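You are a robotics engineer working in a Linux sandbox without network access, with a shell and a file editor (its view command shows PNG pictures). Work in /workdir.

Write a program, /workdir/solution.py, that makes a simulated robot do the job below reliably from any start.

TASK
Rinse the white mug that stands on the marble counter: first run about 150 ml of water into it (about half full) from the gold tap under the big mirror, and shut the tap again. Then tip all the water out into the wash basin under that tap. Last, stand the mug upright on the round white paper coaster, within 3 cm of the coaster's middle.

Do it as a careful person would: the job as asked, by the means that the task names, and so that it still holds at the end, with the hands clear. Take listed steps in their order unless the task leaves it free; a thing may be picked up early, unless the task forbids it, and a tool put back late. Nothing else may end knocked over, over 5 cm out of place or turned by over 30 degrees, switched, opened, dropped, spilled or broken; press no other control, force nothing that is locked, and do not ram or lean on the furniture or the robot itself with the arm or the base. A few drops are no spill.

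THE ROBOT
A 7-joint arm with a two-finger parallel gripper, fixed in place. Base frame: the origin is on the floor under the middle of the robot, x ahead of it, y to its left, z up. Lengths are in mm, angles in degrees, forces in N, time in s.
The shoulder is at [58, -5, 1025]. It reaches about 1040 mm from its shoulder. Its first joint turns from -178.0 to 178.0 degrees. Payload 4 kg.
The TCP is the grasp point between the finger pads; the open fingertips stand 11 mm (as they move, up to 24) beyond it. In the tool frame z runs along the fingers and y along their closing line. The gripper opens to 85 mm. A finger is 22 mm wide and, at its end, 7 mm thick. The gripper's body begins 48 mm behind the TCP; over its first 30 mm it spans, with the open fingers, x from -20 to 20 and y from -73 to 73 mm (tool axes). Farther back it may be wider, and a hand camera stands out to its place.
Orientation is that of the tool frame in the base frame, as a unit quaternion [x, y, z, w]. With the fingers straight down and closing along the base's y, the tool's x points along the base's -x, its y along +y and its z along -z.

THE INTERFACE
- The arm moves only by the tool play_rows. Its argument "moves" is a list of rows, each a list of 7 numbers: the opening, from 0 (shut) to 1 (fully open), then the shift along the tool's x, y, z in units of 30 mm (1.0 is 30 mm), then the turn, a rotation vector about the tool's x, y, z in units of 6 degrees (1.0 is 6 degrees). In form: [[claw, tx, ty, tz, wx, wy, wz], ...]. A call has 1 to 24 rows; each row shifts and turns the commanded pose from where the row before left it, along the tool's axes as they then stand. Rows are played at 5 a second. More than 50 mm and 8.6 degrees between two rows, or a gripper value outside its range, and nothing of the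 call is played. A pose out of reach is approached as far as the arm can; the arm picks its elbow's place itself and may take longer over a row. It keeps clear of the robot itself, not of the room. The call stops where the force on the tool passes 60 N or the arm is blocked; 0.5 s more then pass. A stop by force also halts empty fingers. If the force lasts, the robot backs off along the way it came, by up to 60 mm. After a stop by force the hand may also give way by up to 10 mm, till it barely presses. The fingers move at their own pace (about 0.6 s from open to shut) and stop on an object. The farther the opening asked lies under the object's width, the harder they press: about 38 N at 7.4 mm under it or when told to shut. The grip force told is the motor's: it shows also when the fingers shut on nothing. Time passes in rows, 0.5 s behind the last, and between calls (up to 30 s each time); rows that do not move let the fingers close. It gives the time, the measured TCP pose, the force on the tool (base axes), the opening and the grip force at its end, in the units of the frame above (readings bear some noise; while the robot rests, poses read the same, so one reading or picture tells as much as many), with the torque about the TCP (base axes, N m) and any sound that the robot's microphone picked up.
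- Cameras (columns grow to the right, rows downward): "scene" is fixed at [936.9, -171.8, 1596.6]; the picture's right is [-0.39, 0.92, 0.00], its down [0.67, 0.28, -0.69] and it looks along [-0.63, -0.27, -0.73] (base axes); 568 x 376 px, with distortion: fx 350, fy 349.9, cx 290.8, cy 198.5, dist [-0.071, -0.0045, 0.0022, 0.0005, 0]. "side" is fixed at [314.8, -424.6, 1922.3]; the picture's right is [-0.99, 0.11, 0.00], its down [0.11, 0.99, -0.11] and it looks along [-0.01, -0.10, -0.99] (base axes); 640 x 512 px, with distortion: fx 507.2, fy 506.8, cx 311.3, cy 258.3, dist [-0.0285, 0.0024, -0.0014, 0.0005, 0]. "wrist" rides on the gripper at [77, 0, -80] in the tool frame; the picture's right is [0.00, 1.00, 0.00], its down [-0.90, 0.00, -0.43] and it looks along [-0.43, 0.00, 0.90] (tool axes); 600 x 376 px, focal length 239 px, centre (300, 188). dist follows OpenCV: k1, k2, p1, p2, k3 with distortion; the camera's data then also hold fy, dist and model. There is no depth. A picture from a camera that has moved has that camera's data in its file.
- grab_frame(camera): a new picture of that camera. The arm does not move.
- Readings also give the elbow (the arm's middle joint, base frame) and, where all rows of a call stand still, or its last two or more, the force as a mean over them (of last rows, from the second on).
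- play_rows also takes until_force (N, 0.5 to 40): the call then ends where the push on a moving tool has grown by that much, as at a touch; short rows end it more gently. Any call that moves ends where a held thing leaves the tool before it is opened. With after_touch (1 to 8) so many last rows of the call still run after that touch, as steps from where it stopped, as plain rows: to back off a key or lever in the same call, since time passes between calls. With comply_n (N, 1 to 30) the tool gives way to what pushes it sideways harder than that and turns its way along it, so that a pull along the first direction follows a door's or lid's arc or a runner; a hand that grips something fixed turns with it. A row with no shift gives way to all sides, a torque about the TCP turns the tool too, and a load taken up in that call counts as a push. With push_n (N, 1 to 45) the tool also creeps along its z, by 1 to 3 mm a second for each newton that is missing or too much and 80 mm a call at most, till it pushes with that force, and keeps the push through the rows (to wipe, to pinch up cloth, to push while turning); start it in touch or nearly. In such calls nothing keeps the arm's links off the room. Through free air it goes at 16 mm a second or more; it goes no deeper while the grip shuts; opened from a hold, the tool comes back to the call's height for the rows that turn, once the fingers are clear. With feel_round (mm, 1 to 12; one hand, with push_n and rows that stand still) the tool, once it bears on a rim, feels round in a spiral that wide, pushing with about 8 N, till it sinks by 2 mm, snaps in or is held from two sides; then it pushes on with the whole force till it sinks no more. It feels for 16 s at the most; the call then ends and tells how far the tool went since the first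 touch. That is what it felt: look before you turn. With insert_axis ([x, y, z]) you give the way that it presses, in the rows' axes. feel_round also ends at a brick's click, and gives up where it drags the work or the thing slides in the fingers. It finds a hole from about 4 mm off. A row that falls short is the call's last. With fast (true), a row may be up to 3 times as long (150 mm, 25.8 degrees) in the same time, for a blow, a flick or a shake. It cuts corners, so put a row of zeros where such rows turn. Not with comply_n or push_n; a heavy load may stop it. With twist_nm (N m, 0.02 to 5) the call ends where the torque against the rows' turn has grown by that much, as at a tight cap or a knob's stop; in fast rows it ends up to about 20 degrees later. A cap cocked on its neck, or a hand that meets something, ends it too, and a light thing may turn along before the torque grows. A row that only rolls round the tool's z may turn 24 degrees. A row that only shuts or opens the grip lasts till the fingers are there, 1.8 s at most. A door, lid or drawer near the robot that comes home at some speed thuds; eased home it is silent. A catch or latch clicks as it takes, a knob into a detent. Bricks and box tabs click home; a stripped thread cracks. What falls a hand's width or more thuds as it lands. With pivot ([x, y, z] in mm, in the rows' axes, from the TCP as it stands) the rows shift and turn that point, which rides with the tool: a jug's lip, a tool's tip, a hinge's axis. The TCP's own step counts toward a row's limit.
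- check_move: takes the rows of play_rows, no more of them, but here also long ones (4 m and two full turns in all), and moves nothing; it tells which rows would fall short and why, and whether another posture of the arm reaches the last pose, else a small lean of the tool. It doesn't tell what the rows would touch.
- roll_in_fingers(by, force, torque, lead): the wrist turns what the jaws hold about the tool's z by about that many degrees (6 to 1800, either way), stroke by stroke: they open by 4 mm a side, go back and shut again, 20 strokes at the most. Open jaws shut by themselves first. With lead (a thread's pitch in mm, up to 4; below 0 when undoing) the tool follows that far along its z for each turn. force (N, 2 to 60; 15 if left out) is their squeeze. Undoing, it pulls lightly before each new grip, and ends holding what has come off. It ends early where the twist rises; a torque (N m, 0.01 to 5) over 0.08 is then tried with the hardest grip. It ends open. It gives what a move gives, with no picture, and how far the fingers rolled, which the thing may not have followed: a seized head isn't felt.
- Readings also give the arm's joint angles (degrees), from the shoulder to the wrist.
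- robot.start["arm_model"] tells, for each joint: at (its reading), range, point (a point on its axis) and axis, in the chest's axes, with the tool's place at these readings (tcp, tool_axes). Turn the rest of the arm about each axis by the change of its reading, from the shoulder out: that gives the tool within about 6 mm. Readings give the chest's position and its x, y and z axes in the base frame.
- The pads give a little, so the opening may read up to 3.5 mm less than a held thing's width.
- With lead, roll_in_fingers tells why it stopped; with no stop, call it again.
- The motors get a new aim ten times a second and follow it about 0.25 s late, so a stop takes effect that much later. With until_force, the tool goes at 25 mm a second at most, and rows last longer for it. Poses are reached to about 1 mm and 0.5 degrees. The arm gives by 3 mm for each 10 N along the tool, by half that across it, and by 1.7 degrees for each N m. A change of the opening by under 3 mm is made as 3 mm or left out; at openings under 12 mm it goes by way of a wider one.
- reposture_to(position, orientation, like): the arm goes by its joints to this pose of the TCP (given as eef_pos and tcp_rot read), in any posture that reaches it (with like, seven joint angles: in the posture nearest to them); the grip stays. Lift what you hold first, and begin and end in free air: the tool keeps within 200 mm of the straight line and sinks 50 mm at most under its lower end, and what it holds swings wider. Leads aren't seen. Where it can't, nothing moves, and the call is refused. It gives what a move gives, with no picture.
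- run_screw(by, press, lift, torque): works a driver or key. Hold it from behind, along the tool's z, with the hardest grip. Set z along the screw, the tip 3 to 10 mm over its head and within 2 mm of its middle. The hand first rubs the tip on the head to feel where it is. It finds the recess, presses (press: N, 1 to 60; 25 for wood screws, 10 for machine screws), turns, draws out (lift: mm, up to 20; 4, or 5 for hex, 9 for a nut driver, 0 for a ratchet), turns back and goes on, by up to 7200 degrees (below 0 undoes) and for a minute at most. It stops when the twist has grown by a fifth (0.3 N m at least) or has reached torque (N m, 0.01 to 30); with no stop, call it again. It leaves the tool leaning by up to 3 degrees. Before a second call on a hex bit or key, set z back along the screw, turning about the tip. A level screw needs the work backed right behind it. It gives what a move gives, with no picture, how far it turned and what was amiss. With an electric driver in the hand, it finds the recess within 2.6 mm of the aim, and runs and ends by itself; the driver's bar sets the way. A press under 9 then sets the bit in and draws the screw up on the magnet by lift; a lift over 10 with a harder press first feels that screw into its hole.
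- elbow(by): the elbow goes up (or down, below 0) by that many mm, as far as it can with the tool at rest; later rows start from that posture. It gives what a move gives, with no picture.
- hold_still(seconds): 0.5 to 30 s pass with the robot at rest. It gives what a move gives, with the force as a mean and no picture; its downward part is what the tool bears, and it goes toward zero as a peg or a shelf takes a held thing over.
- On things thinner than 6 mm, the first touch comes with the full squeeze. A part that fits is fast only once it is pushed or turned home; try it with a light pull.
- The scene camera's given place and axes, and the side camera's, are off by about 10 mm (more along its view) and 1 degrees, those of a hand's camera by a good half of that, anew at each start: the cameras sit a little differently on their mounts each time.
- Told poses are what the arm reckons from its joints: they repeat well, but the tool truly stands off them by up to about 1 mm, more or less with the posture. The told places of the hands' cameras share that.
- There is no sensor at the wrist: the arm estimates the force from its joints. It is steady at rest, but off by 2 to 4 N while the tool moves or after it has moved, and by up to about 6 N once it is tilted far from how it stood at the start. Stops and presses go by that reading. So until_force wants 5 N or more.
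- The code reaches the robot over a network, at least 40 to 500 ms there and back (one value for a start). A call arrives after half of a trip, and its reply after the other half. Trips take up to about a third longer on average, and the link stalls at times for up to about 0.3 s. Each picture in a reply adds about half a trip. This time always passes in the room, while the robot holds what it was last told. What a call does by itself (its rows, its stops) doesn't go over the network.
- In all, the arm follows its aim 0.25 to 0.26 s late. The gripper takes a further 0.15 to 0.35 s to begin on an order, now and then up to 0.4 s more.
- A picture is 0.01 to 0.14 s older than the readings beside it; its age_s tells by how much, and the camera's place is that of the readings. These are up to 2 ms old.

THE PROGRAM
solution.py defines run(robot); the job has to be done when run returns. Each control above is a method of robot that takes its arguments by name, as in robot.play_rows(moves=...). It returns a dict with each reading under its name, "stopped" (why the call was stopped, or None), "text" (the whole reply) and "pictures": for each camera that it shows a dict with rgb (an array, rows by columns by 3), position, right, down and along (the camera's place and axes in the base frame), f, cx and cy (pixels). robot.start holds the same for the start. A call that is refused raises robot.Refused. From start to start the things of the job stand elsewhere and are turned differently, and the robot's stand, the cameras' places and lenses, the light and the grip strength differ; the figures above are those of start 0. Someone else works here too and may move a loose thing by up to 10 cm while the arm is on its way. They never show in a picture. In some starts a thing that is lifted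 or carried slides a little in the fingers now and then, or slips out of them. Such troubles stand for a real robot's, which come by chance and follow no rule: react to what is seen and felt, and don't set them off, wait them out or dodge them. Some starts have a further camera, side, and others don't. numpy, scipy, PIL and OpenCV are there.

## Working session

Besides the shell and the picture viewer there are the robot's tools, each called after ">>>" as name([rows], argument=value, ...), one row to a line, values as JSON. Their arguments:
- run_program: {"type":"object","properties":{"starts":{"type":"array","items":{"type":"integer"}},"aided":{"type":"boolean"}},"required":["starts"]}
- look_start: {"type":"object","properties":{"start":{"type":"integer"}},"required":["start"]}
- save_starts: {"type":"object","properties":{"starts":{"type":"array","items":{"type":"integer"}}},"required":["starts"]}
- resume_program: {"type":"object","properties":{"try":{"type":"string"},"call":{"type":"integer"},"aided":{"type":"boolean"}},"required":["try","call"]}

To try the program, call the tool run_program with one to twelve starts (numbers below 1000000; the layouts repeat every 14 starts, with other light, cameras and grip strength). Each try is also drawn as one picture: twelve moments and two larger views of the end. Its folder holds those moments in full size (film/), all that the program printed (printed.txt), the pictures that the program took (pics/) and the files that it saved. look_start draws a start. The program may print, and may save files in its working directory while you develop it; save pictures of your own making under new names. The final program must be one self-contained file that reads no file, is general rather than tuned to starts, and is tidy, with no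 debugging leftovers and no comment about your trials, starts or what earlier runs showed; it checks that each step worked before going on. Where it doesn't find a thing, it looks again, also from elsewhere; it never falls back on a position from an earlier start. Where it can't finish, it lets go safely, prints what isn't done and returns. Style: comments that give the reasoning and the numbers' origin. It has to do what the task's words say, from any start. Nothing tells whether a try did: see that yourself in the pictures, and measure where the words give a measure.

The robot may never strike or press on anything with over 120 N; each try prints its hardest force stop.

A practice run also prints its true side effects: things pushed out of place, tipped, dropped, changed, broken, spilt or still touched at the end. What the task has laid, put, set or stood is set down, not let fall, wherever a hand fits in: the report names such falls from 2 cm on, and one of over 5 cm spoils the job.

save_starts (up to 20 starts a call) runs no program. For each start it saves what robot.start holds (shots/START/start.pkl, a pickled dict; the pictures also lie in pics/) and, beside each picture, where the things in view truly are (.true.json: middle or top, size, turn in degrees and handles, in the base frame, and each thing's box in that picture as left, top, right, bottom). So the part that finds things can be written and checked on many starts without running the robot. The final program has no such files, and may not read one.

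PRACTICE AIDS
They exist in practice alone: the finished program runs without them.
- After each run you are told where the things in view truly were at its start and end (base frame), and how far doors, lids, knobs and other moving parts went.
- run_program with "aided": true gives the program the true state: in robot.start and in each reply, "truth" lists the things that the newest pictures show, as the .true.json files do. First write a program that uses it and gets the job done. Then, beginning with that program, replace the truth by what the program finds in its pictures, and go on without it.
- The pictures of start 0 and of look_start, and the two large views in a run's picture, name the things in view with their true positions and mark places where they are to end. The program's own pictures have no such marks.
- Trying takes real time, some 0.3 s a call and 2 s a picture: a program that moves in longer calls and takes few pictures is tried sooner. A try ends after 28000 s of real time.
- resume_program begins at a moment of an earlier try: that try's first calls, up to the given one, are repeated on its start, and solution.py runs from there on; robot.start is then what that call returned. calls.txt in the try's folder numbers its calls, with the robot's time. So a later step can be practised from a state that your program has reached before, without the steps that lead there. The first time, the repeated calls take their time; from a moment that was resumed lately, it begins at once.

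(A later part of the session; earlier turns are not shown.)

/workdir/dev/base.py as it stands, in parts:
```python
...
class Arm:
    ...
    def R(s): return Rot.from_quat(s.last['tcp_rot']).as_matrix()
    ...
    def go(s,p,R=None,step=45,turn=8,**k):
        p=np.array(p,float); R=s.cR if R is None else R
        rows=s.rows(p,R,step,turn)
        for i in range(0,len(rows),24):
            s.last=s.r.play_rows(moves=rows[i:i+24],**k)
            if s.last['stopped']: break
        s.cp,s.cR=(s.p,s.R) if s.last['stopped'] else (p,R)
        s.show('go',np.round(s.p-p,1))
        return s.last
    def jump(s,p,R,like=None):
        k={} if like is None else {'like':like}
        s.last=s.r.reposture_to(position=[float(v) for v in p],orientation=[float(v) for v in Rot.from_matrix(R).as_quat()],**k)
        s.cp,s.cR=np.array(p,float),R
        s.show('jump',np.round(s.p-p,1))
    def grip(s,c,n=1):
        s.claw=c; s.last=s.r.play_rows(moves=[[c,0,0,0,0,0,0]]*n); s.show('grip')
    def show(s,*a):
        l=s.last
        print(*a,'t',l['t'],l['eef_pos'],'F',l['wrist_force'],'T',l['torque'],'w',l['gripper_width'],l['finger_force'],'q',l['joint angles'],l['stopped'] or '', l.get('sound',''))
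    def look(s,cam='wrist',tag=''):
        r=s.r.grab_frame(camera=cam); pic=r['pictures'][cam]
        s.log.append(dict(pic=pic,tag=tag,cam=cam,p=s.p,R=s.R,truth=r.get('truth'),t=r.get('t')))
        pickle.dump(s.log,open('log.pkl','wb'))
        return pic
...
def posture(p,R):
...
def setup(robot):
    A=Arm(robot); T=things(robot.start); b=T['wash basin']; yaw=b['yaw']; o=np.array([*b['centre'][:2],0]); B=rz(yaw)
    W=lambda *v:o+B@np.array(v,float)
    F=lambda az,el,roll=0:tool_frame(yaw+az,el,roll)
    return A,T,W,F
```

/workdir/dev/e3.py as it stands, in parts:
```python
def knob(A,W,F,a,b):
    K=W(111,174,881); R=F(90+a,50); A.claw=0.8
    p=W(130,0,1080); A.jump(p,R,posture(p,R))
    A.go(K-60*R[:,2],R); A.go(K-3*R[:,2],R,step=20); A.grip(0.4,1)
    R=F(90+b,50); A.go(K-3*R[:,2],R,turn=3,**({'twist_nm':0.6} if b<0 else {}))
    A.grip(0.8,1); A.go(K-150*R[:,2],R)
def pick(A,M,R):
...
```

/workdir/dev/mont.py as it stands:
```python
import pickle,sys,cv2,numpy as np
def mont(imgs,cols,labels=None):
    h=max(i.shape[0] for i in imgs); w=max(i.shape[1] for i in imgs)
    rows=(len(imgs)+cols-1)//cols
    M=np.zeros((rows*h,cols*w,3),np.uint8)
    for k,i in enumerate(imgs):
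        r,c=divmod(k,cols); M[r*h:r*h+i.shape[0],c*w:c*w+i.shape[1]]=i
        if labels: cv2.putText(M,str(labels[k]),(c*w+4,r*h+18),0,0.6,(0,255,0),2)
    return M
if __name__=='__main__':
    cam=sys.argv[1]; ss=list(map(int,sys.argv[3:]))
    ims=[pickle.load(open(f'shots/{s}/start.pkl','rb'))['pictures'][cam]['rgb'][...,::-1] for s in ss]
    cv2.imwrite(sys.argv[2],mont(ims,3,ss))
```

>>> run_program(starts=[12], aided=true)

```text
start 12: the program ran to its end; ended at 91 s after 74 calls; force stops 3, the hardest at 69 N; side effects: none; picture: runs/005_start12/film.png
truly, at the start (base frame, mm): mug middle [413.0, 435.0, 867.0], turned -90.0 degrees; wash basin middle [624.0, 71.0, 601.0], turned -90.0 degrees; right coaster top [597.0, 583.0, 820.0], turned 21.0 degrees
truly, at the end (base frame, mm): mug middle [409.0, 460.0, 867.0], turned -110.0 degrees; wash basin middle [624.0, 71.0, 601.0], turned -90.0 degrees; right coaster top [597.0, 583.0, 820.0], turned 21.0 degrees; basin tap knob middle [798.0, -40.0, 879.0], turned to 0.3 degrees (shut 0.0, open 90.0); guest soap middle [784.0, 222.0, 835.0], turned -60.0 degrees; soap dish middle [775.0, 220.0, 826.0], turned -108.0 degrees; wash basin stopper middle [602.0, 75.0, 679.0], turned to 90.0 degrees (shut 0.0, open 90.0)
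truly, parts that move: basin tap knob turns from 0 (shut) to 90 (open) degrees: 0 at the start, 0 to 18.6 on the way, 0.3 at the end; wash basin stopper turns from 0 (shut) to 90 (open) degrees: 90 at the start, 90 to 90 on the way, 90 at the end; bamboo box drawer slides from 0 (shut) to 150 (open) mm: 0 at the start, 0 to 0 on the way, 0 at the end
, 0.18, 0.36] [0.0, 0.13, 0.0] ['mean force']
[{'name': 'mug', 'centre': [413.0, 435.0, 867.0], 'size': [116.0, 78.0, 95.0], 'yaw': -90.0, 'tilt': 0, 'foot_top_z': [820.0, 915.0], 'handles': [[413.0, 381.0, 875.0]]}]
go [7.4 3.1 2.4] t 66.8 [586.4, 19.1, 812.4] F [0.7, 0.2, 0.0] T [0.08, 0.32, 0.05] w 59.8 0.1 q [-70.6, 87.6, -65.6, 111.4, -0.5, 9.2, 101.6]  
go [6.6 2.6 1.5] t 68.1 [560.6, 33.6, 811.5] F [1.3, 0.1, 1.0] T [0.22, 0.29, 0.15] w 59.8 0.1 q [-55.0, 59.2, -52.5, 117.0, -9.5, 5.0, 87.3]  
go [3.  1.5 1. ] t 69.6 [497.0, 132.5, 931.0] F [0.5, 0.8, -0.4] T [-0.01, 0.29, 0.15] w 59.8 0.0 q [-53.5, 39.7, -63.4, 122.4, -17.8, 15.6, 81.6]  
go [-4.7 -1.6 -0. ] t 72.3 [407.9, 431.3, 919.1] F [-0.9, -0.5, -0.2] T [0.18, 0.09, 0.16] w 59.8 0.7 q [-1.0, 40.1, -51.7, 115.1, -20.1, 3.9, 67.9]  
go [-4.1 -1.   0.1] t 75.0 [408.5, 431.9, 884.2] F [1.9, -0.4, 0.1] T [0.04, 0.26, 0.28] w 59.8 0.1 q [-0.1, 45.5, -51.2, 116.6, -18.1, -1.8, 69.2]  
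grip t 76.2 [408.5, 431.9, 884.2] F [1.8, -0.3, -0.2] T [0.13, 0.3, 0.26] w 84.7 0.1 q [-0.1, 45.5, -51.2, 116.6, -18.0, -1.8, 69.2]  
go [-3.8 -1.5  0. ] t 77.2 [399.4, 377.8, 943.6] F [0.7, 0.3, -0.3] T [0.09, 0.12, 0.03] w 84.7 0.0 q [-13.1, 35.5, -58.4, 120.1, -23.0, 7.8, 72.6]  
go [-4.  -1.4  0.9] t 78.5 [399.2, 377.9, 1044.5] F [0.7, 0.9, -0.5] T [0.06, 0.1, 0.17] w 84.7 0.1 q [-19.1, 22.0, -61.6, 110.7, -25.2, 27.4, 66.0]  
jump [ 0.  -0.7 -0.2] t 81.9 [624.0, -59.7, 1079.8] F [0.8, -0.3, 1.1] T [0.02, 0.38, -0.02] w 84.7 0.2 q [-19.3, 14.7, -0.6, 96.7, -36.8, 42.0, 60.8]  
go [-0.1  0.4  0.1] t 83.6 [761.7, -52.8, 927.1] F [0.3, -0.3, 1.2] T [0.01, 0.25, -0.01] w 67.9 0.0 q [-16.5, 40.5, -5.5, 84.8, -41.8, 26.2, 66.8]  
go [0.1 0.2 0.3] t 84.9 [796.3, -40.5, 883.6] F [0.7, -0.4, 1.8] T [-0.02, 0.37, 0.12] w 67.9 0.0 q [-14.5, 47.6, -6.0, 79.7, -41.9, 23.4, 66.5]  
grip t 86.1 [796.4, -40.7, 883.7] F [0.8, -1.0, 2.4] T [0.17, 0.48, 0.4] w 50.4 22.9 q [-14.6, 47.6, -6.0, 79.7, -41.9, 23.3, 66.5]  
go [ 0.5 -0.2  0.2] t 88.4 [796.6, -40.0, 883.5] F [1.4, -0.1, 0.7] T [-0.09, 0.48, 0.08] w 50.8 22.5 q [0.7, 45.2, 9.6, 84.9, -44.9, 14.2, 44.7] stopped in row 9: the torque grew by the amount asked; the commanded pose is now the measured one 
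grip t 89.6 [796.6, -40.0, 883.6] F [0.6, 0.2, 0.7] T [0.11, 0.34, 0.04] w 68.9 0.1 q [0.7, 45.2, 9.6, 84.8, -44.8, 14.3, 44.7]  
go [-0.9  0.8 -0. ] t 91.1 [701.0, -30.8, 995.9] F [0.0, -0.8, 1.0] T [0.17, 0.35, -0.09] w 68.9 0.1 q [18.5, 26.9, 29.5, 98.5, -35.9, 20.5, 28.1]
```

```bash
cd /workdir; head -n 26 runs/005_start12/printed.txt | cut -c1-290; python3 -c "
import pickle,cv2,sys
sys.path.insert(0,'dev')
from mont import mont
L=pickle.load(open('runs/005_start12/log.pkl','rb'))
idx=[0,1,2,3,4,5]
cv2.imwrite('view/a.png',mont([L[i]['pic']['rgb'][...,::-1] for i in idx],3,[L[i]['tag'] for i in idx]))
"
```

```text
jump [0.  0.  0.1] t 6.3 [624.0, -59.0, 1080.1] F [0.9, -0.5, 0.7] T [0.19, 0.29, -0.01] w 85.0 0.1 q [-9.2, 10.9, 0.1, 101.7, -12.7, 28.4, 18.5]  
go [ 0.6  0.3 -0.5] t 8.0 [760.0, -39.7, 926.5] F [1.2, -1.0, 0.7] T [0.23, 0.29, -0.02] w 68.2 0.1 q [-4.9, 37.5, -0.3, 90.7, -13.3, 12.2, 16.8]  
go [0.7 0.1 0.4] t 9.2 [796.8, -39.9, 883.7] F [0.1, -1.0, 1.3] T [0.08, 0.44, -0.04] w 67.9 0.0 q [-4.8, 45.1, -0.6, 84.7, -13.3, 10.6, 16.7]  
grip t 10.3 [796.4, -39.7, 883.5] F [-0.3, -0.5, 2.1] T [0.29, 0.29, 0.59] w 50.8 22.9 q [-5.4, 45.1, -1.4, 84.8, -13.2, 10.4, 17.3]  
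go [0.3 0.1 0.1] t 12.3 [796.5, -40.6, 883.4] F [-0.2, 0.6, 1.1] T [-0.19, 0.22, -0.23] w 50.4 22.7 q [-24.3, 50.1, -24.6, 79.4, -6.1, 18.4, 38.7]  
grip t 13.4 [796.3, -40.4, 883.1] F [-0.2, -0.6, 1.1] T [0.02, 0.24, 0.14] w 68.2 0.0 q [-24.8, 50.4, -25.2, 79.1, -6.1, 18.9, 39.2]  
go [-0.1 -0.3  0.5] t 14.9 [707.3, -73.3, 996.4] F [0.0, -0.3, 0.9] T [0.2, 0.24, 0.03] w 68.2 0.1 q [-37.6, 33.9, -32.6, 89.3, -9.0, 27.4, 41.8]  
jump [ 259.8 -311.3  -52.9] t 17.1 [663.0, 68.0, 990.7] F [3.4, -3.4, 2.4] T [0.69, 1.07, -0.61] w 79.1 16.0 q [-14.6, 26.9, -14.9, 94.9, -27.0, 32.1, 57.3] the force on the tool passed its limit at 66 N (the readings are from after the stop); the commanded pose is now the measured one 
go [ 261.3 -309.    42.2] t 18.3 [664.5, 70.3, 985.8] F [1.2, -0.1, 0.2] T [0.04, 0.36, 0.13] w 86.1 0.6 q [-17.1, 26.9, -18.5, 98.4, -29.4, 25.9, 60.5] stopped in row 3: the force on the tool passed its limit at 69 N (the readings are from after the stop); the commanded pose is now the me
go [ 247.3 -358.8   95.4] t 19.9 [659.9, 74.1, 984.5] F [1.0, -0.3, 0.2] T [0.15, 0.43, -0.02] w 85.0 0.0 q [-17.5, 26.7, -19.5, 99.4, -29.5, 25.2, 61.5] stopped in row 1: the force on the tool changed by as much as was asked; the commanded pose now lies on the row's line, as far along as 
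grip t 21.9 [663.3, 63.4, 990.4] F [-0.7, -11.1, 5.9] T [-0.2, 0.31, -0.42] w 62.3 7.0 q [-17.4, 25.9, -18.6, 99.6, -29.3, 24.3, 60.6]  
go [ 252.4 -361.    55.4] t 23.7 [665.0, 71.9, 984.5] F [4.7, -3.1, -2.6] T [0.21, 0.43, -0.02] w 70.0 0.7 q [-10.2, 23.7, -15.7, 107.7, -29.8, 7.8, 52.7] stopped in row 6: the force on the tool passed its limit at 68 N (the readings are from after the stop); the commanded pose is now the 
[{'name': 'mug', 'centre': [413.0, 435.0, 867.0], 'size': [116.0, 78.0, 95.0], 'yaw': -90.0, 'tilt': 0, 'foot_top_z': [820.0, 915.0], 'handles': [[413.0, 381.0, 875.0]]}, {'name': 'wash basin', 'centre': [624.0, 71.0, 601.0], 'size': [556.0, 559.0, 398.0], 'yaw': -90.0, 'tilt': 0, 'foot_to
go [105.5 -76.1  36.4] t 25.4 [599.5, 54.9, 966.4] F [-2.4, -5.2, -2.3] T [0.46, -0.16, 0.31] w 61.2 1.5 q [-50.4, 32.9, -57.3, 119.9, -25.0, -1.1, 75.5] stopped in row 5: the arm was blocked (hand on something outside); the commanded pose is now the measured one 
go [6.7 2.3 1.1] t 26.8 [560.7, 33.3, 811.1] F [0.4, -0.8, 0.9] T [0.17, 0.41, 0.1] w 59.8 0.1 q [-55.2, 59.5, -52.7, 116.9, -9.0, 5.2, 87.2]  
weigh 29.4 [0.65, -0.51, 1.09] [0.2, 0.43, 0.06] ['mean force']
go [7.2 3.2 1.9] t 30.6 [561.2, 34.2, 811.9] F [1.4, 0.1, 0.1] T [-0.02, 0.37, 0.19] w 59.8 0.1 q [-72.1, 88.5, -65.3, 116.9, 2.6, 4.7, 100.0]  
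go [6.4 4.9 2.5] t 31.6 [627.4, 65.9, 812.5] F [0.5, 0.4, -0.2] T [0.06, 0.2, -0.01] w 59.8 0.1 q [-61.8, 88.5, -66.9, 108.3, 1.2, 4.1, 96.8]  
weigh 33.2 [0.61, 0.28, -0.25] [-0.01, 0.24, 0.04] ['mean force']
weigh 35.0 [0.6, 0.28, -0.23] [0.0, 0.24, 0.01] ['mean force']
weigh 36.5 [0.59, 0.27, -0.25] [0.01, 0.23, 0.02] ['mean force']
go [6.5 3.7 2.5] t 37.7 [585.5, 19.7, 812.5] F [0.6, 0.8, 0.1] T [-0.02, 0.43, 0.06] w 59.8 0.1 q [-70.9, 88.3, -66.1, 111.7, 3.4, 8.9, 98.1]  
go [7.  3.4 2. ] t 39.0 [586.0, 19.4, 812.0] F [0.2, 1.0, 0.0] T [-0.05, 0.23, 0.01] w 59.8 0.1 q [-53.9, 59.6, -51.2, 111.5, -9.8, 9.8, 87.4]  
weigh 41.5 [-0.26, 0.69, 0.33] [-0.04, 0.24, -0.02] ['mean force']
[{'name': 'mug', 'centre': [413.0, 435.0, 867.0], 'size': [116.0, 78.0, 95.0], 'yaw': -90.0, 'tilt': 0, 'foot_top_z': [820.0, 915.0], 'handles': [[413.0, 381.0, 875.0]]}]
go [7.5 3.  2.1] t 43.0 [586.5, 19.0, 812.1] F [0.5, 0.5, -0.4] T [0.2, 0.16, 0.03] w 59.8 0.0 q [-70.7, 87.9, -65.7, 111.6, -0.3, 8.8, 101.6]  
```

View /workdir/view/a.png

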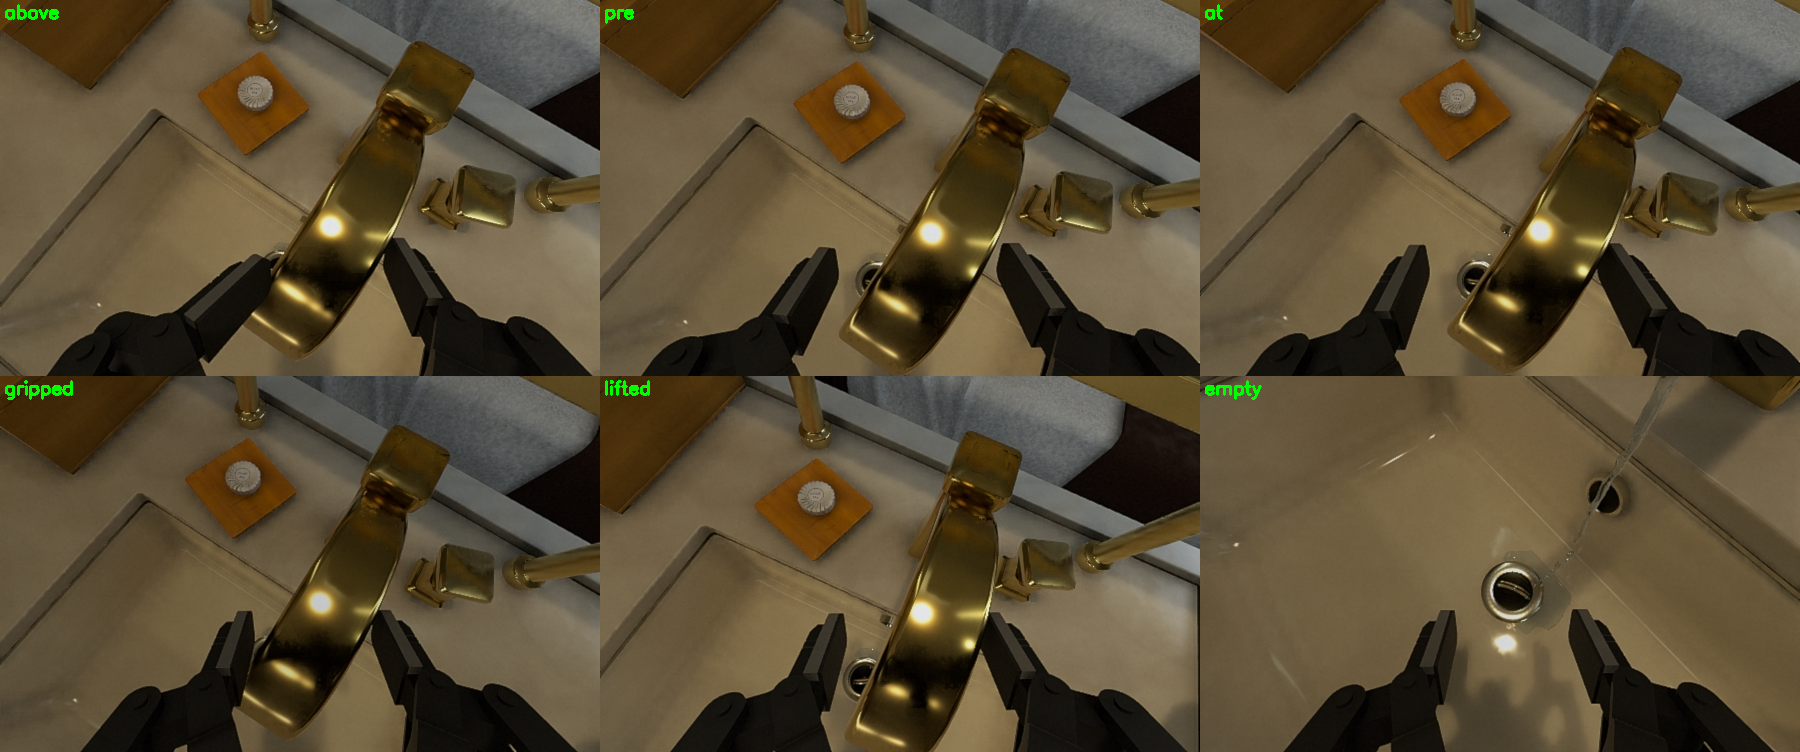

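```bash
cd /workdir
python3 - <<'E'
s=open('dev/base.py').read()
s=s.replace("        s.show('go',np.round(s.p-p,1))\n","        s.show('go',np.round(s.p-p,1))\n        if s.last['stopped'] and not k: raise SystemExit('stopped')\n        if np.linalg.norm(s.p-s.cp)>2: s.cp=s.p\n")
s=s.replace("        s.show('jump',np.round(s.p-p,1))\n","        s.show('jump',np.round(s.p-p,1))\n        if s.last['stopped']: raise SystemExit('stopped')\n")
open('dev/base.py','w').write(s)
s=open('dev/e3.py').read()
s=s.replace("A.grip(0.8,1); A.go(K-150*R[:,2],R)","A.grip(0.8,1); A.go(K-150*R[:,2],R); A.go(W(130,-140,1080))")
s=s.replace("p=W(130,0,1080); A.jump","p=W(130,-140,1080); A.jump").replace("    A.go(K-60*R[:,2],R);","    A.go(K-150*R[:,2],R); A.go(K-60*R[:,2],R);")
open('dev/e3.py','w').write(s)
E
cat dev/base.py dev/e3.py > solution.py
```

```text
(no output)
```

>>> run_program(starts=[12], aided=true)

```text
start 12: the program ran to its end; ended at 111 s after 78 calls; force stops 0; side effects: none; picture: runs/006_start12/film.png
truly, at the start (base frame, mm): mug middle [413.0, 435.0, 867.0], turned -90.0 degrees; wash basin middle [624.0, 71.0, 601.0], turned -90.0 degrees; right coaster top [597.0, 583.0, 820.0], turned 21.0 degrees
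truly, at the end (base frame, mm): mug middle [415.0, 434.0, 867.0], turned -91.0 degrees; wash basin middle [624.0, 71.0, 601.0], turned -90.0 degrees; right coaster top [597.0, 583.0, 820.0], turned 21.0 degrees; basin tap knob middle [798.0, -40.0, 879.0], turned to 0.0 degrees (shut 0.0, open 90.0); wash basin stopper middle [602.0, 75.0, 679.0], turned to 90.0 degrees (shut 0.0, open 90.0)
truly, parts that move: basin tap knob turns from 0 (shut) to 90 (open) degrees: 0 at the start, 0 to 18.5 on the way, 0 at the end; wash basin stopper turns from 0 (shut) to 90 (open) degrees: 90 at the start, 90 to 90 on the way, 90 at the end; bamboo box drawer slides from 0 (shut) to 150 (open) mm: 0 at the start, 0 to 0 on the way, 0 at the end
 48.4, 36.8, 120.8, -96.7, 67.7, 153.5]  
go [ 0.5 -0.1 -0.1] t 83.3 [494.5, 130.9, 929.9] F [1.7, -0.3, -6.1] T [0.07, 0.23, 0.2] w 75.2 23.1 q [20.1, 26.0, 40.5, 126.1, -81.1, 61.1, 137.6]  
go [ 0.7 -0.7  0.7] t 86.0 [413.3, 432.2, 919.8] F [1.4, 1.1, -5.6] T [-0.04, 0.24, 0.09] w 73.1 22.8 q [51.7, 29.4, 23.6, 116.9, -92.6, 41.5, 124.6]  
go [ 1.2 -0.8 17. ] t 87.7 [413.8, 432.1, 901.1] F [1.2, 0.1, -5.4] T [-0.09, 0.17, 0.3] w 73.1 22.9 q [51.6, 31.9, 23.8, 117.7, -96.8, 42.4, 129.1] stopped in row 1: the force on the tool changed by as much as was asked; the commanded pose now lies on the row's line, as far along as the tool got 
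grip t 89.6 [412.3, 432.6, 900.1] F [1.6, 0.5, -0.2] T [0.08, 0.13, 0.32] w 85.0 0.1 q [51.8, 32.0, 23.7, 117.9, -97.2, 42.3, 129.4]  
go [-1.6  1.  -0.4] t 90.5 [401.6, 380.3, 943.2] F [1.8, 1.2, -0.1] T [-0.02, 0.28, 0.2] w 85.0 0.0 q [48.5, 23.0, 26.1, 122.3, -86.9, 44.1, 125.0]  
go [-1.3  0.2 -0.3] t 91.8 [401.9, 379.5, 1043.3] F [1.7, 0.9, -0.1] T [-0.03, 0.34, 0.12] w 85.0 0.0 q [52.0, 11.8, 28.3, 113.1, -63.6, 46.3, 96.8]  
jump [-0.5 -0.4  0.1] t 96.2 [483.5, -59.4, 1080.1] F [1.1, 0.9, 1.1] T [-0.09, 0.44, 0.05] w 85.0 0.0 q [-25.1, -2.7, 3.2, 116.8, -42.3, 45.2, 73.6]  
go [-0.3 -0.3  1.2] t 98.7 [707.1, -73.3, 997.1] F [1.0, -0.3, -0.1] T [0.16, 0.29, 0.08] w 68.2 0.1 q [-18.3, 29.7, -1.7, 90.2, -42.2, 33.7, 67.5]  
go [-0.1 -0.   0.7] t 99.8 [761.7, -53.2, 927.7] F [0.2, 0.0, 1.2] T [-0.02, 0.36, 0.13] w 68.2 0.1 q [-15.7, 40.4, -3.9, 84.9, -43.8, 26.7, 68.5]  
go [-0.4  0.2  0.8] t 101.1 [795.8, -40.5, 884.1] F [0.9, -0.2, 1.7] T [0.17, 0.62, 0.08] w 68.2 0.0 q [-13.9, 47.4, -4.7, 79.9, -44.1, 23.8, 68.3]  
grip t 102.3 [795.9, -40.9, 884.3] F [0.7, -0.7, 2.1] T [0.34, 0.64, 0.19] w 50.4 22.7 q [-13.9, 47.4, -4.7, 79.9, -44.1, 23.7, 68.4]  
go [-0.1 -0.1  0.6] t 105.8 [796.0, -39.9, 883.9] F [1.3, -0.6, 0.6] T [-0.32, 0.46, -0.03] w 50.8 23.0 q [1.5, 45.1, 10.8, 85.1, -46.8, 14.5, 46.5] stopped in row 9: the torque grew by the amount asked; the commanded pose is now the measured one 
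grip t 106.9 [796.0, -39.8, 884.0] F [0.7, -1.1, 0.6] T [0.11, 0.36, -0.05] w 68.2 0.0 q [1.5, 45.1, 10.9, 85.1, -46.8, 14.4, 46.5]  
go [ 0.5  1.1 -0.3] t 109.0 [702.4, -30.5, 995.6] F [0.8, -1.4, 1.8] T [0.28, 0.38, 0.09] w 68.2 0.1 q [19.0, 27.0, 30.1, 98.8, -37.5, 20.0, 29.9]  
go [ 0.1  0.6 -0.3] t 111.1 [484.1, -58.4, 1079.7] F [1.3, -1.1, 1.1] T [0.18, 0.45, 0.14] w 68.2 0.0 q [32.7, -11.8, 35.7, 122.8, 15.4, 26.8, -11.0]
```

```bash
cd /workdir; sed -n 10,58p runs/006_start12/printed.txt | cut -c1-190 | sed 's/T \[[^]]*\] //'; python3 -c "
import pickle,cv2,sys
sys.path.insert(0,'dev')
from mont import mont
L=pickle.load(open('runs/006_start12/log.pkl','rb'))
print([(i,l['tag']) for i,l in enumerate(L)])
idx=[1,2,3,5,7,10,14,18,19]
cv2.imwrite('view/a.png',mont([L[i]['pic']['rgb'][...,::-1] for i in idx],3,[str(i)+L[i]['tag'] for i in idx]))
"
```

```text
jump [0.5 0.  0.1] t 24.6 [403.7, 379.3, 1043.7] F [1.4, 0.1, 0.2] w 68.2 0.0 q [28.2, 11.6, 0.3, 112.3, -58.7, 40.9, 93.3]  
go [-0.5  0.9  0.5] t 26.6 [402.7, 380.2, 944.1] F [1.6, 0.1, 0.5] w 85.0 0.0 q [23.7, 22.3, -5.7, 121.3, -82.3, 31.8, 123.3]  
go [-0.1  0.7  0.2] t 30.5 [412.5, 433.6, 889.3] F [1.2, 0.4, -0.4] w 85.0 0.1 q [28.8, 32.8, -8.0, 117.6, -99.2, 26.5, 137.8]  
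grip t 31.9 [412.1, 433.8, 889.6] F [0.0, 0.9, 0.4] w 77.3 22.2 q [28.7, 32.8, -8.0, 117.6, -99.2, 26.6, 137.9]  
go [-0.   0.2 -0. ] t 33.0 [412.6, 433.1, 929.1] F [0.7, 0.6, -3.8] w 77.3 22.4 q [28.8, 27.6, -7.9, 115.4, -84.5, 26.5, 120.7]  
[{'name': 'mug', 'centre': [415.0, 435.0, 907.0], 'size': [116.0, 78.0, 95.0], 'yaw': -91.0, 'tilt': 0, 'foot_top_z': [859.0, 955.0], 'handles': [[414.0, 381.0, 915.0]]}, {'name': 'wash basi
go [-0.2 -0.5  0.4] t 35.0 [493.8, 130.5, 930.4] F [1.3, 0.7, -2.3] w 77.3 22.5 q [-4.8, 22.4, 7.4, 125.0, -75.5, 46.9, 133.1]  
go [-0.3 -0.2 -0.2] t 36.5 [553.7, 30.8, 809.8] F [1.5, 0.7, -2.6] w 77.3 23.2 q [-13.8, 43.5, 10.3, 120.4, -93.1, 48.5, 155.7]  
weigh 39.1 [1.12, 0.52, -2.53] [0.0, 0.4, 0.1] ['mean force']
go [ 0.1 -0.1  0.6] t 40.7 [554.1, 30.9, 810.6] F [1.3, 0.1, -2.5] w 77.3 22.4 q [-11.2, 62.5, 27.7, 121.4, -104.0, 91.6, 174.8]  
go [ 0.1 -1.2 -0.9] t 42.5 [621.1, 59.8, 809.1] F [1.1, 1.7, -2.6] w 77.3 22.6 q [-5.9, 62.3, 24.5, 112.6, -110.1, 85.3, 165.1]  
weigh 44.1 [1.02, 1.78, -2.6] [-0.19, 0.45, 0.0] ['mean force']
weigh 45.6 [1.02, 1.78, -2.82] [-0.2, 0.45, -0.01] ['mean force']
weigh 47.2 [1.01, 1.76, -3.03] [-0.2, 0.45, 0.0] ['mean force']
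go [ 0.2 -0.5  0. ] t 48.4 [579.2, 15.5, 810.0] F [1.0, 1.3, -3.5] w 77.3 23.4 q [-12.0, 62.6, 27.3, 115.9, -103.5, 90.1, 169.9]  
go [-0.5  0.6 -0.5] t 50.4 [578.5, 16.6, 809.5] F [0.7, -0.2, -2.8] w 77.3 23.0 q [3.1, 50.2, 37.0, 115.5, -95.1, 68.5, 149.6]  
weigh 52.9 [0.78, -0.25, -2.85] [0.0, 0.29, 0.18] ['mean force']
[{'name': 'mug', 'centre': [582.0, 17.0, 788.0], 'size': [116.0, 78.0, 95.0], 'yaw': -121.0, 'tilt': 0, 'foot_top_z': [740.0, 836.0], 'handles': [[554.0, -29.0, 796.0]]}]
go [-0.1  0.1 -0.3] t 54.2 [578.9, 16.1, 809.7] F [1.6, -0.5, -5.0] w 77.3 22.5 q [-11.8, 62.7, 27.4, 116.0, -103.7, 90.2, 169.9]  
go [-0.3  0.4  0. ] t 55.4 [620.7, 61.4, 810.0] F [-0.1, -0.9, -3.9] w 77.3 22.8 q [-6.0, 62.2, 24.1, 112.7, -110.1, 85.3, 165.2]  
weigh 56.9 [0.15, -0.85, -3.54] [-0.02, 0.34, 0.12] ['mean force']
weigh 58.5 [0.14, -0.85, -3.78] [-0.01, 0.36, 0.1] ['mean force']
weigh 60.0 [0.14, -0.84, -4.0] [-0.02, 0.35, 0.12] ['mean force']
go [-0.1  0.4 -0.3] t 61.2 [578.9, 16.4, 809.7] F [1.9, 0.5, -4.5] w 76.3 22.5 q [-12.3, 62.8, 26.9, 115.9, -103.5, 90.1, 170.1]  
go [ 0.3  0.5 -0.2] t 62.6 [579.3, 16.5, 809.8] F [0.8, -0.5, -4.5] w 76.3 22.8 q [3.8, 50.4, 38.0, 115.4, -95.2, 69.1, 149.4]  
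weigh 65.2 [0.84, -0.66, -4.57] [0.08, 0.35, 0.15] ['mean force']
[{'name': 'mug', 'centre': [583.0, 16.0, 788.0], 'size': [116.0, 78.0, 95.0], 'yaw': -119.0, 'tilt': 5, 'foot_top_z': [734.0, 841.0], 'handles': [[557.0, -30.0, 800.0]]}]
go [-0.4  0.3 -0.3] t 66.5 [578.6, 16.3, 809.7] F [0.5, -0.4, -4.4] w 76.3 23.2 q [-12.1, 62.7, 27.1, 116.1, -103.7, 90.2, 170.4]  
go [-0.1 -0.9 -0.7] t 68.2 [620.9, 60.1, 809.3] F [0.5, -0.3, -5.6] w 76.3 23.2 q [-6.2, 62.1, 24.0, 112.7, -110.0, 84.9, 165.4]  
weigh 69.7 [0.38, -0.23, -5.74] [0.11, 0.21, 0.09] ['mean force']
weigh 71.3 [0.37, -0.22, -5.96] [0.11, 0.21, 0.1] ['mean force']
weigh 72.8 [0.38, -0.23, -6.18] [0.09, 0.21, 0.1] ['mean force']
go [-0.3 -0.1  0.5] t 74.8 [578.7, 15.9, 810.5] F [2.1, -0.2, -5.6] w 76.3 23.2 q [-12.3, 62.4, 26.8, 116.1, -103.5, 89.7, 170.2]  
go [-0.1  0.4  0.9] t 76.2 [578.9, 16.4, 810.9] F [0.7, -0.4, -6.2] w 76.3 22.4 q [3.7, 50.2, 37.8, 115.5, -95.3, 69.0, 149.7]  
weigh 78.8 [0.68, -0.37, -6.11] [0.0, 0.11, 0.15] ['mean force']
[{'name': 'mug', 'centre': [583.0, 16.0, 789.0], 'size': [116.0, 78.0, 95.0], 'yaw': -119.0, 'tilt': 5, 'foot_top_z': [735.0, 842.0], 'handles': [[557.0, -30.0, 801.0]]}]
go [0.5 0.2 0.2] t 80.0 [579.5, 16.2, 810.2] F [1.6, -1.0, -6.2] w 76.3 23.2 q [-12.0, 62.5, 27.1, 115.8, -103.4, 89.9, 169.8]  
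go [ 0.3 -0.5  0.9] t 81.2 [554.3, 30.5, 810.9] F [0.8, -0.2, -5.2] w 76.3 22.4 q [4.3, 48.4, 36.8, 120.8, -96.7, 67.7, 153.5]  
go [ 0.5 -0.1 -0.1] t 83.3 [494.5, 130.9, 929.9] F [1.7, -0.3, -6.1] w 75.2 23.1 q [20.1, 26.0, 40.5, 126.1, -81.1, 61.1, 137.6]  
go [ 0.7 -0.7  0.7] t 86.0 [413.3, 432.2, 919.8] F [1.4, 1.1, -5.6] w 73.1 22.8 q [51.7, 29.4, 23.6, 116.9, -92.6, 41.5, 124.6]  
go [ 1.2 -0.8 17. ] t 87.7 [413.8, 432.1, 901.1] F [1.2, 0.1, -5.4] w 73.1 22.9 q [51.6, 31.9, 23.8, 117.7, -96.8, 42.4, 129.1] stopped in row 1: the force on the tool c
grip t 89.6 [412.3, 432.6, 900.1] F [1.6, 0.5, -0.2] w 85.0 0.1 q [51.8, 32.0, 23.7, 117.9, -97.2, 42.3, 129.4]  
go [-1.6  1.  -0.4] t 90.5 [401.6, 380.3, 943.2] F [1.8, 1.2, -0.1] w 85.0 0.0 q [48.5, 23.0, 26.1, 122.3, -86.9, 44.1, 125.0]  
go [-1.3  0.2 -0.3] t 91.8 [401.9, 379.5, 1043.3] F [1.7, 0.9, -0.1] w 85.0 0.0 q [52.0, 11.8, 28.3, 113.1, -63.6, 46.3, 96.8]  
jump [-0.5 -0.4  0.1] t 96.2 [483.5, -59.4, 1080.1] F [1.1, 0.9, 1.1] w 85.0 0.0 q [-25.1, -2.7, 3.2, 116.8, -42.3, 45.2, 73.6]  
go [-0.3 -0.3  1.2] t 98.7 [707.1, -73.3, 997.1] F [1.0, -0.3, -0.1] w 68.2 0.1 q [-18.3, 29.7, -1.7, 90.2, -42.2, 33.7, 67.5]  
go [-0.1 -0.   0.7] t 99.8 [761.7, -53.2, 927.7] F [0.2, 0.0, 1.2] w 68.2 0.1 q [-15.7, 40.4, -3.9, 84.9, -43.8, 26.7, 68.5]  
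go [-0.4  0.2  0.8] t 101.1 [795.8, -40.5, 884.1] F [0.9, -0.2, 1.7] w 68.2 0.0 q [-13.9, 47.4, -4.7, 79.9, -44.1, 23.8, 68.3]  
grip t 102.3 [795.9, -40.9, 884.3] F [0.7, -0.7, 2.1] w 50.4 22.7 q [-13.9, 47.4, -4.7, 79.9, -44.1, 23.7, 68.4]  
[(0, 'above'), (1, 'pre'), (2, 'at'), (3, 'gripped'), (4, 'lifted'), (5, 'empty'), (6, 'tilt'), (7, 'in'), (8, ''), (9, 'out'), (10, 'level'), (11, 'in'), (12, ''), (13, 'out'), (14, 'level'), (15, 'in'), (16, ''), (17, 'out'), (18, 'level'), (19, 'down')]
```

View /workdir/view/a.png

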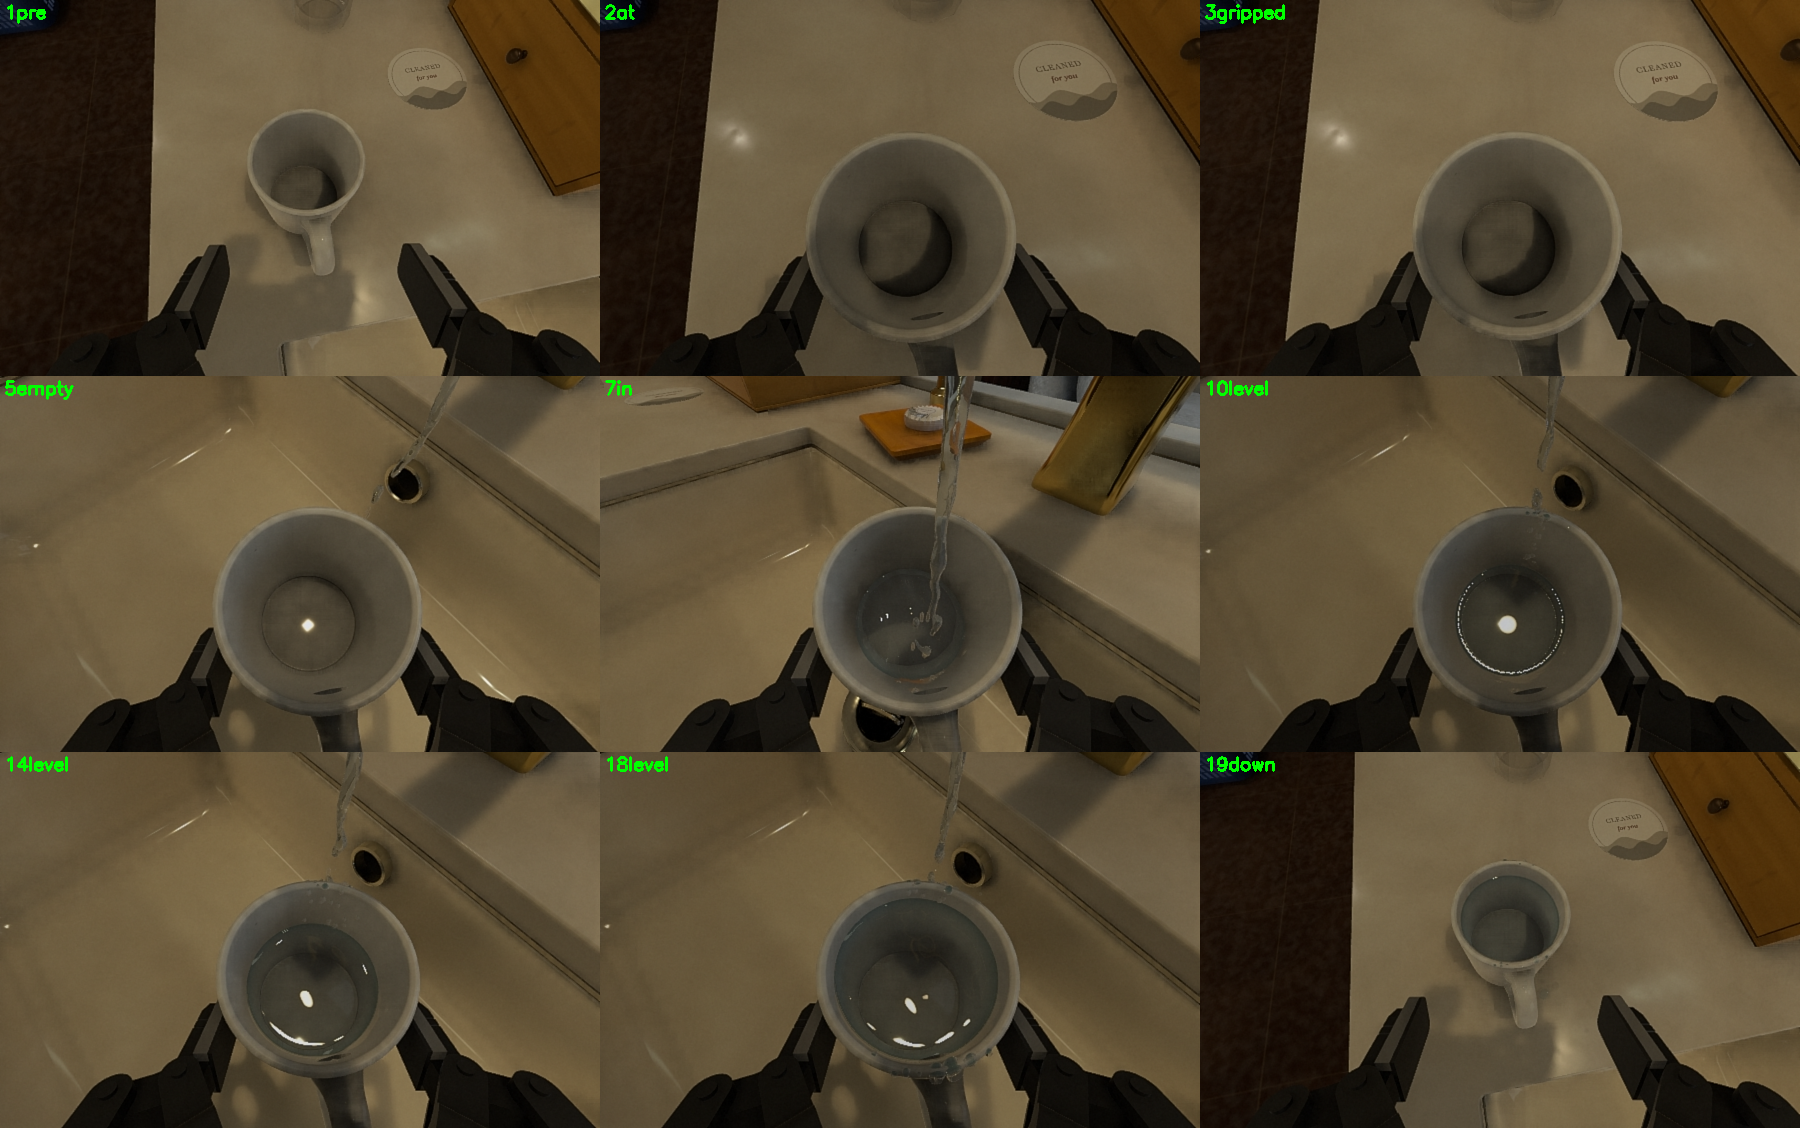

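```bash
cd /workdir
cat >> dev/base.py <<'E'
def flip(q):
    w=lambda a:(a+360)%360-180
    return [*q[:4],w(q[4]),-q[5],w(q[6])]
E
cat > dev/e4.py <<'E'
D=38
def knob(A,W,F,a,b):
    K=W(111,174,881); R=F(90+a,50); A.claw=0.8
    p=W(130,-60,1080); A.jump(p,R,posture(p,R)); A.look(tag='knobview')
    A.go(K-150*R[:,2],R); A.go(K-60*R[:,2],R); A.look(tag='knobnear'); A.go(K-3*R[:,2],R,step=20); A.grip(0.4,1)
    R=F(90+b,50); A.go(K-3*R[:,2],R,turn=3,**({'twist_nm':0.6} if b<0 else {}))
    A.grip(0.8,1); A.go(K-150*R[:,2],R); A.go(p); A.look(tag='knobafter')
def mug(A,tag):
    A.look(tag=tag); m=[o for o in A.log[-1]['truth'] if o['name']=='mug']
    if m: m=m[0]; print('MUG',tag,m['centre'],'rel',np.round(A.R.T@(np.array(m['centre'])-A.p),0),m['yaw'],m['tilt'],'w',A.last['gripper_width'],A.last['finger_force'])
    return m
def pick(A,W,R,c,high=1080):
    A.claw=1
    p=c-80*R[:,2]; p[2]=high; A.jump(p,R,flip(posture(p,R))); m=mug(A,'above')
    M=np.array(m['centre'])+[0,0,48-D]
    A.go(M-80*R[:,2],R); m=mug(A,'pre'); M=np.array(m['centre'])+[0,0,48-D]
    A.go(M-80*R[:,2],R)
    A.go(M,R,until_force=8); mug(A,'at')
    A.grip(0,1); mug(A,'gripped')
    A.go(M+[0,0,30],step=20); mug(A,'lifted')
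def weigh(A,n=2):
    r=A.r.hold_still(seconds=n); print('weigh',r['t'],r.get('mean force'))
def run(robot):
    A,T,W,F=setup(robot)
    A.go([*A.p[:2],1180])
    sh=F(0,0)[:,2],F(90,0)[:,2]; rel=np.array([58,-5,0])-W(0,0,0); sx,sy=rel@sh[0],rel@sh[1]
    rad=np.degrees(np.arctan2(-sy,-sx)); az=rad+35; print('shoulder',sx,sy,rad)
    p,R=W(0,-200,1150),F(90,60); A.jump(p,R,posture(p,R)); A.look(tag='s1')
    p,R=W(-380,-200,1150),F(120,62); A.jump(p,R,posture(p,R)); A.look(tag='s2')
    knob(A,W,F,0,20)
    R=F(165,45)
    pick(A,W,R,np.array(T['mug']['centre'],float))
    A.go(W(-80,-130,920),F(az,45)); mug(A,'carry')
    u=np.array([np.cos(np.radians(az)),np.sin(np.radians(az)),0]); out=np.array([10,0,800])-75*u
    A.go(W(*out),F(az,45)); mug(A,'empty')
    A.go(W(*out),F(az,22)); mug(A,'tilt')
    A.go(W(*(np.array([10,0,800])+5*u)))
    for i in range(5): weigh(A,1)
    mug(A,'in')
    A.go(W(*out)); mug(A,'out'); A.go(A.cp,F(az,45)); mug(A,'level')
    A.go(W(-40,-125,790)); A.go(W(-40,-125,725),until_force=6); mug(A,'down'); A.grip(1); m=mug(A,'released'); A.go(A.cp-80*A.cR[:,2]); mug(A,'parked')
    A.go([*A.cp[:2],1080]); R=A.cR
    knob(A,W,F,20,-5)
    pick(A,W,R,np.array(m['centre'],float),1050)
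    A.go(W(-40,-110,840)); mug(A,'prepour')
    lim=A.last["joints allow a turn about the tool's z of"]; s=1 if lim[0]>-lim[1] else -1; print(lim)
    for e,r in ((30,40),(20,70),(15,95),(15,120),(12,150)):
        A.go(A.cp,F(az,e,s*r),turn=4); mug(A,'pour%d'%r); A.look('side')
    weigh(A,2)
    A.go(A.cp,F(az,15,s*75)); A.go(A.cp,F(az,45)); mug(A,'poured')
    A.go(W(-80,-130,930)); C=np.array(T['right coaster']['top']); R=F(165,45); d=R[:,2]*[1,1,0]/.707
    A.go(C+[0,0,110]-110*d,R); mug(A,'seecoaster')
    A.go(C+[0,0,95]); A.go(C+[0,0,50],until_force=6); mug(A,'down2'); A.grip(1); A.go(A.cp-80*A.cR[:,2]); mug(A,'end'); A.go(A.cp+[0,0,100]); mug(A,'end2')
E
cat dev/base.py dev/e4.py > solution.py
```

```text
(no output)
```

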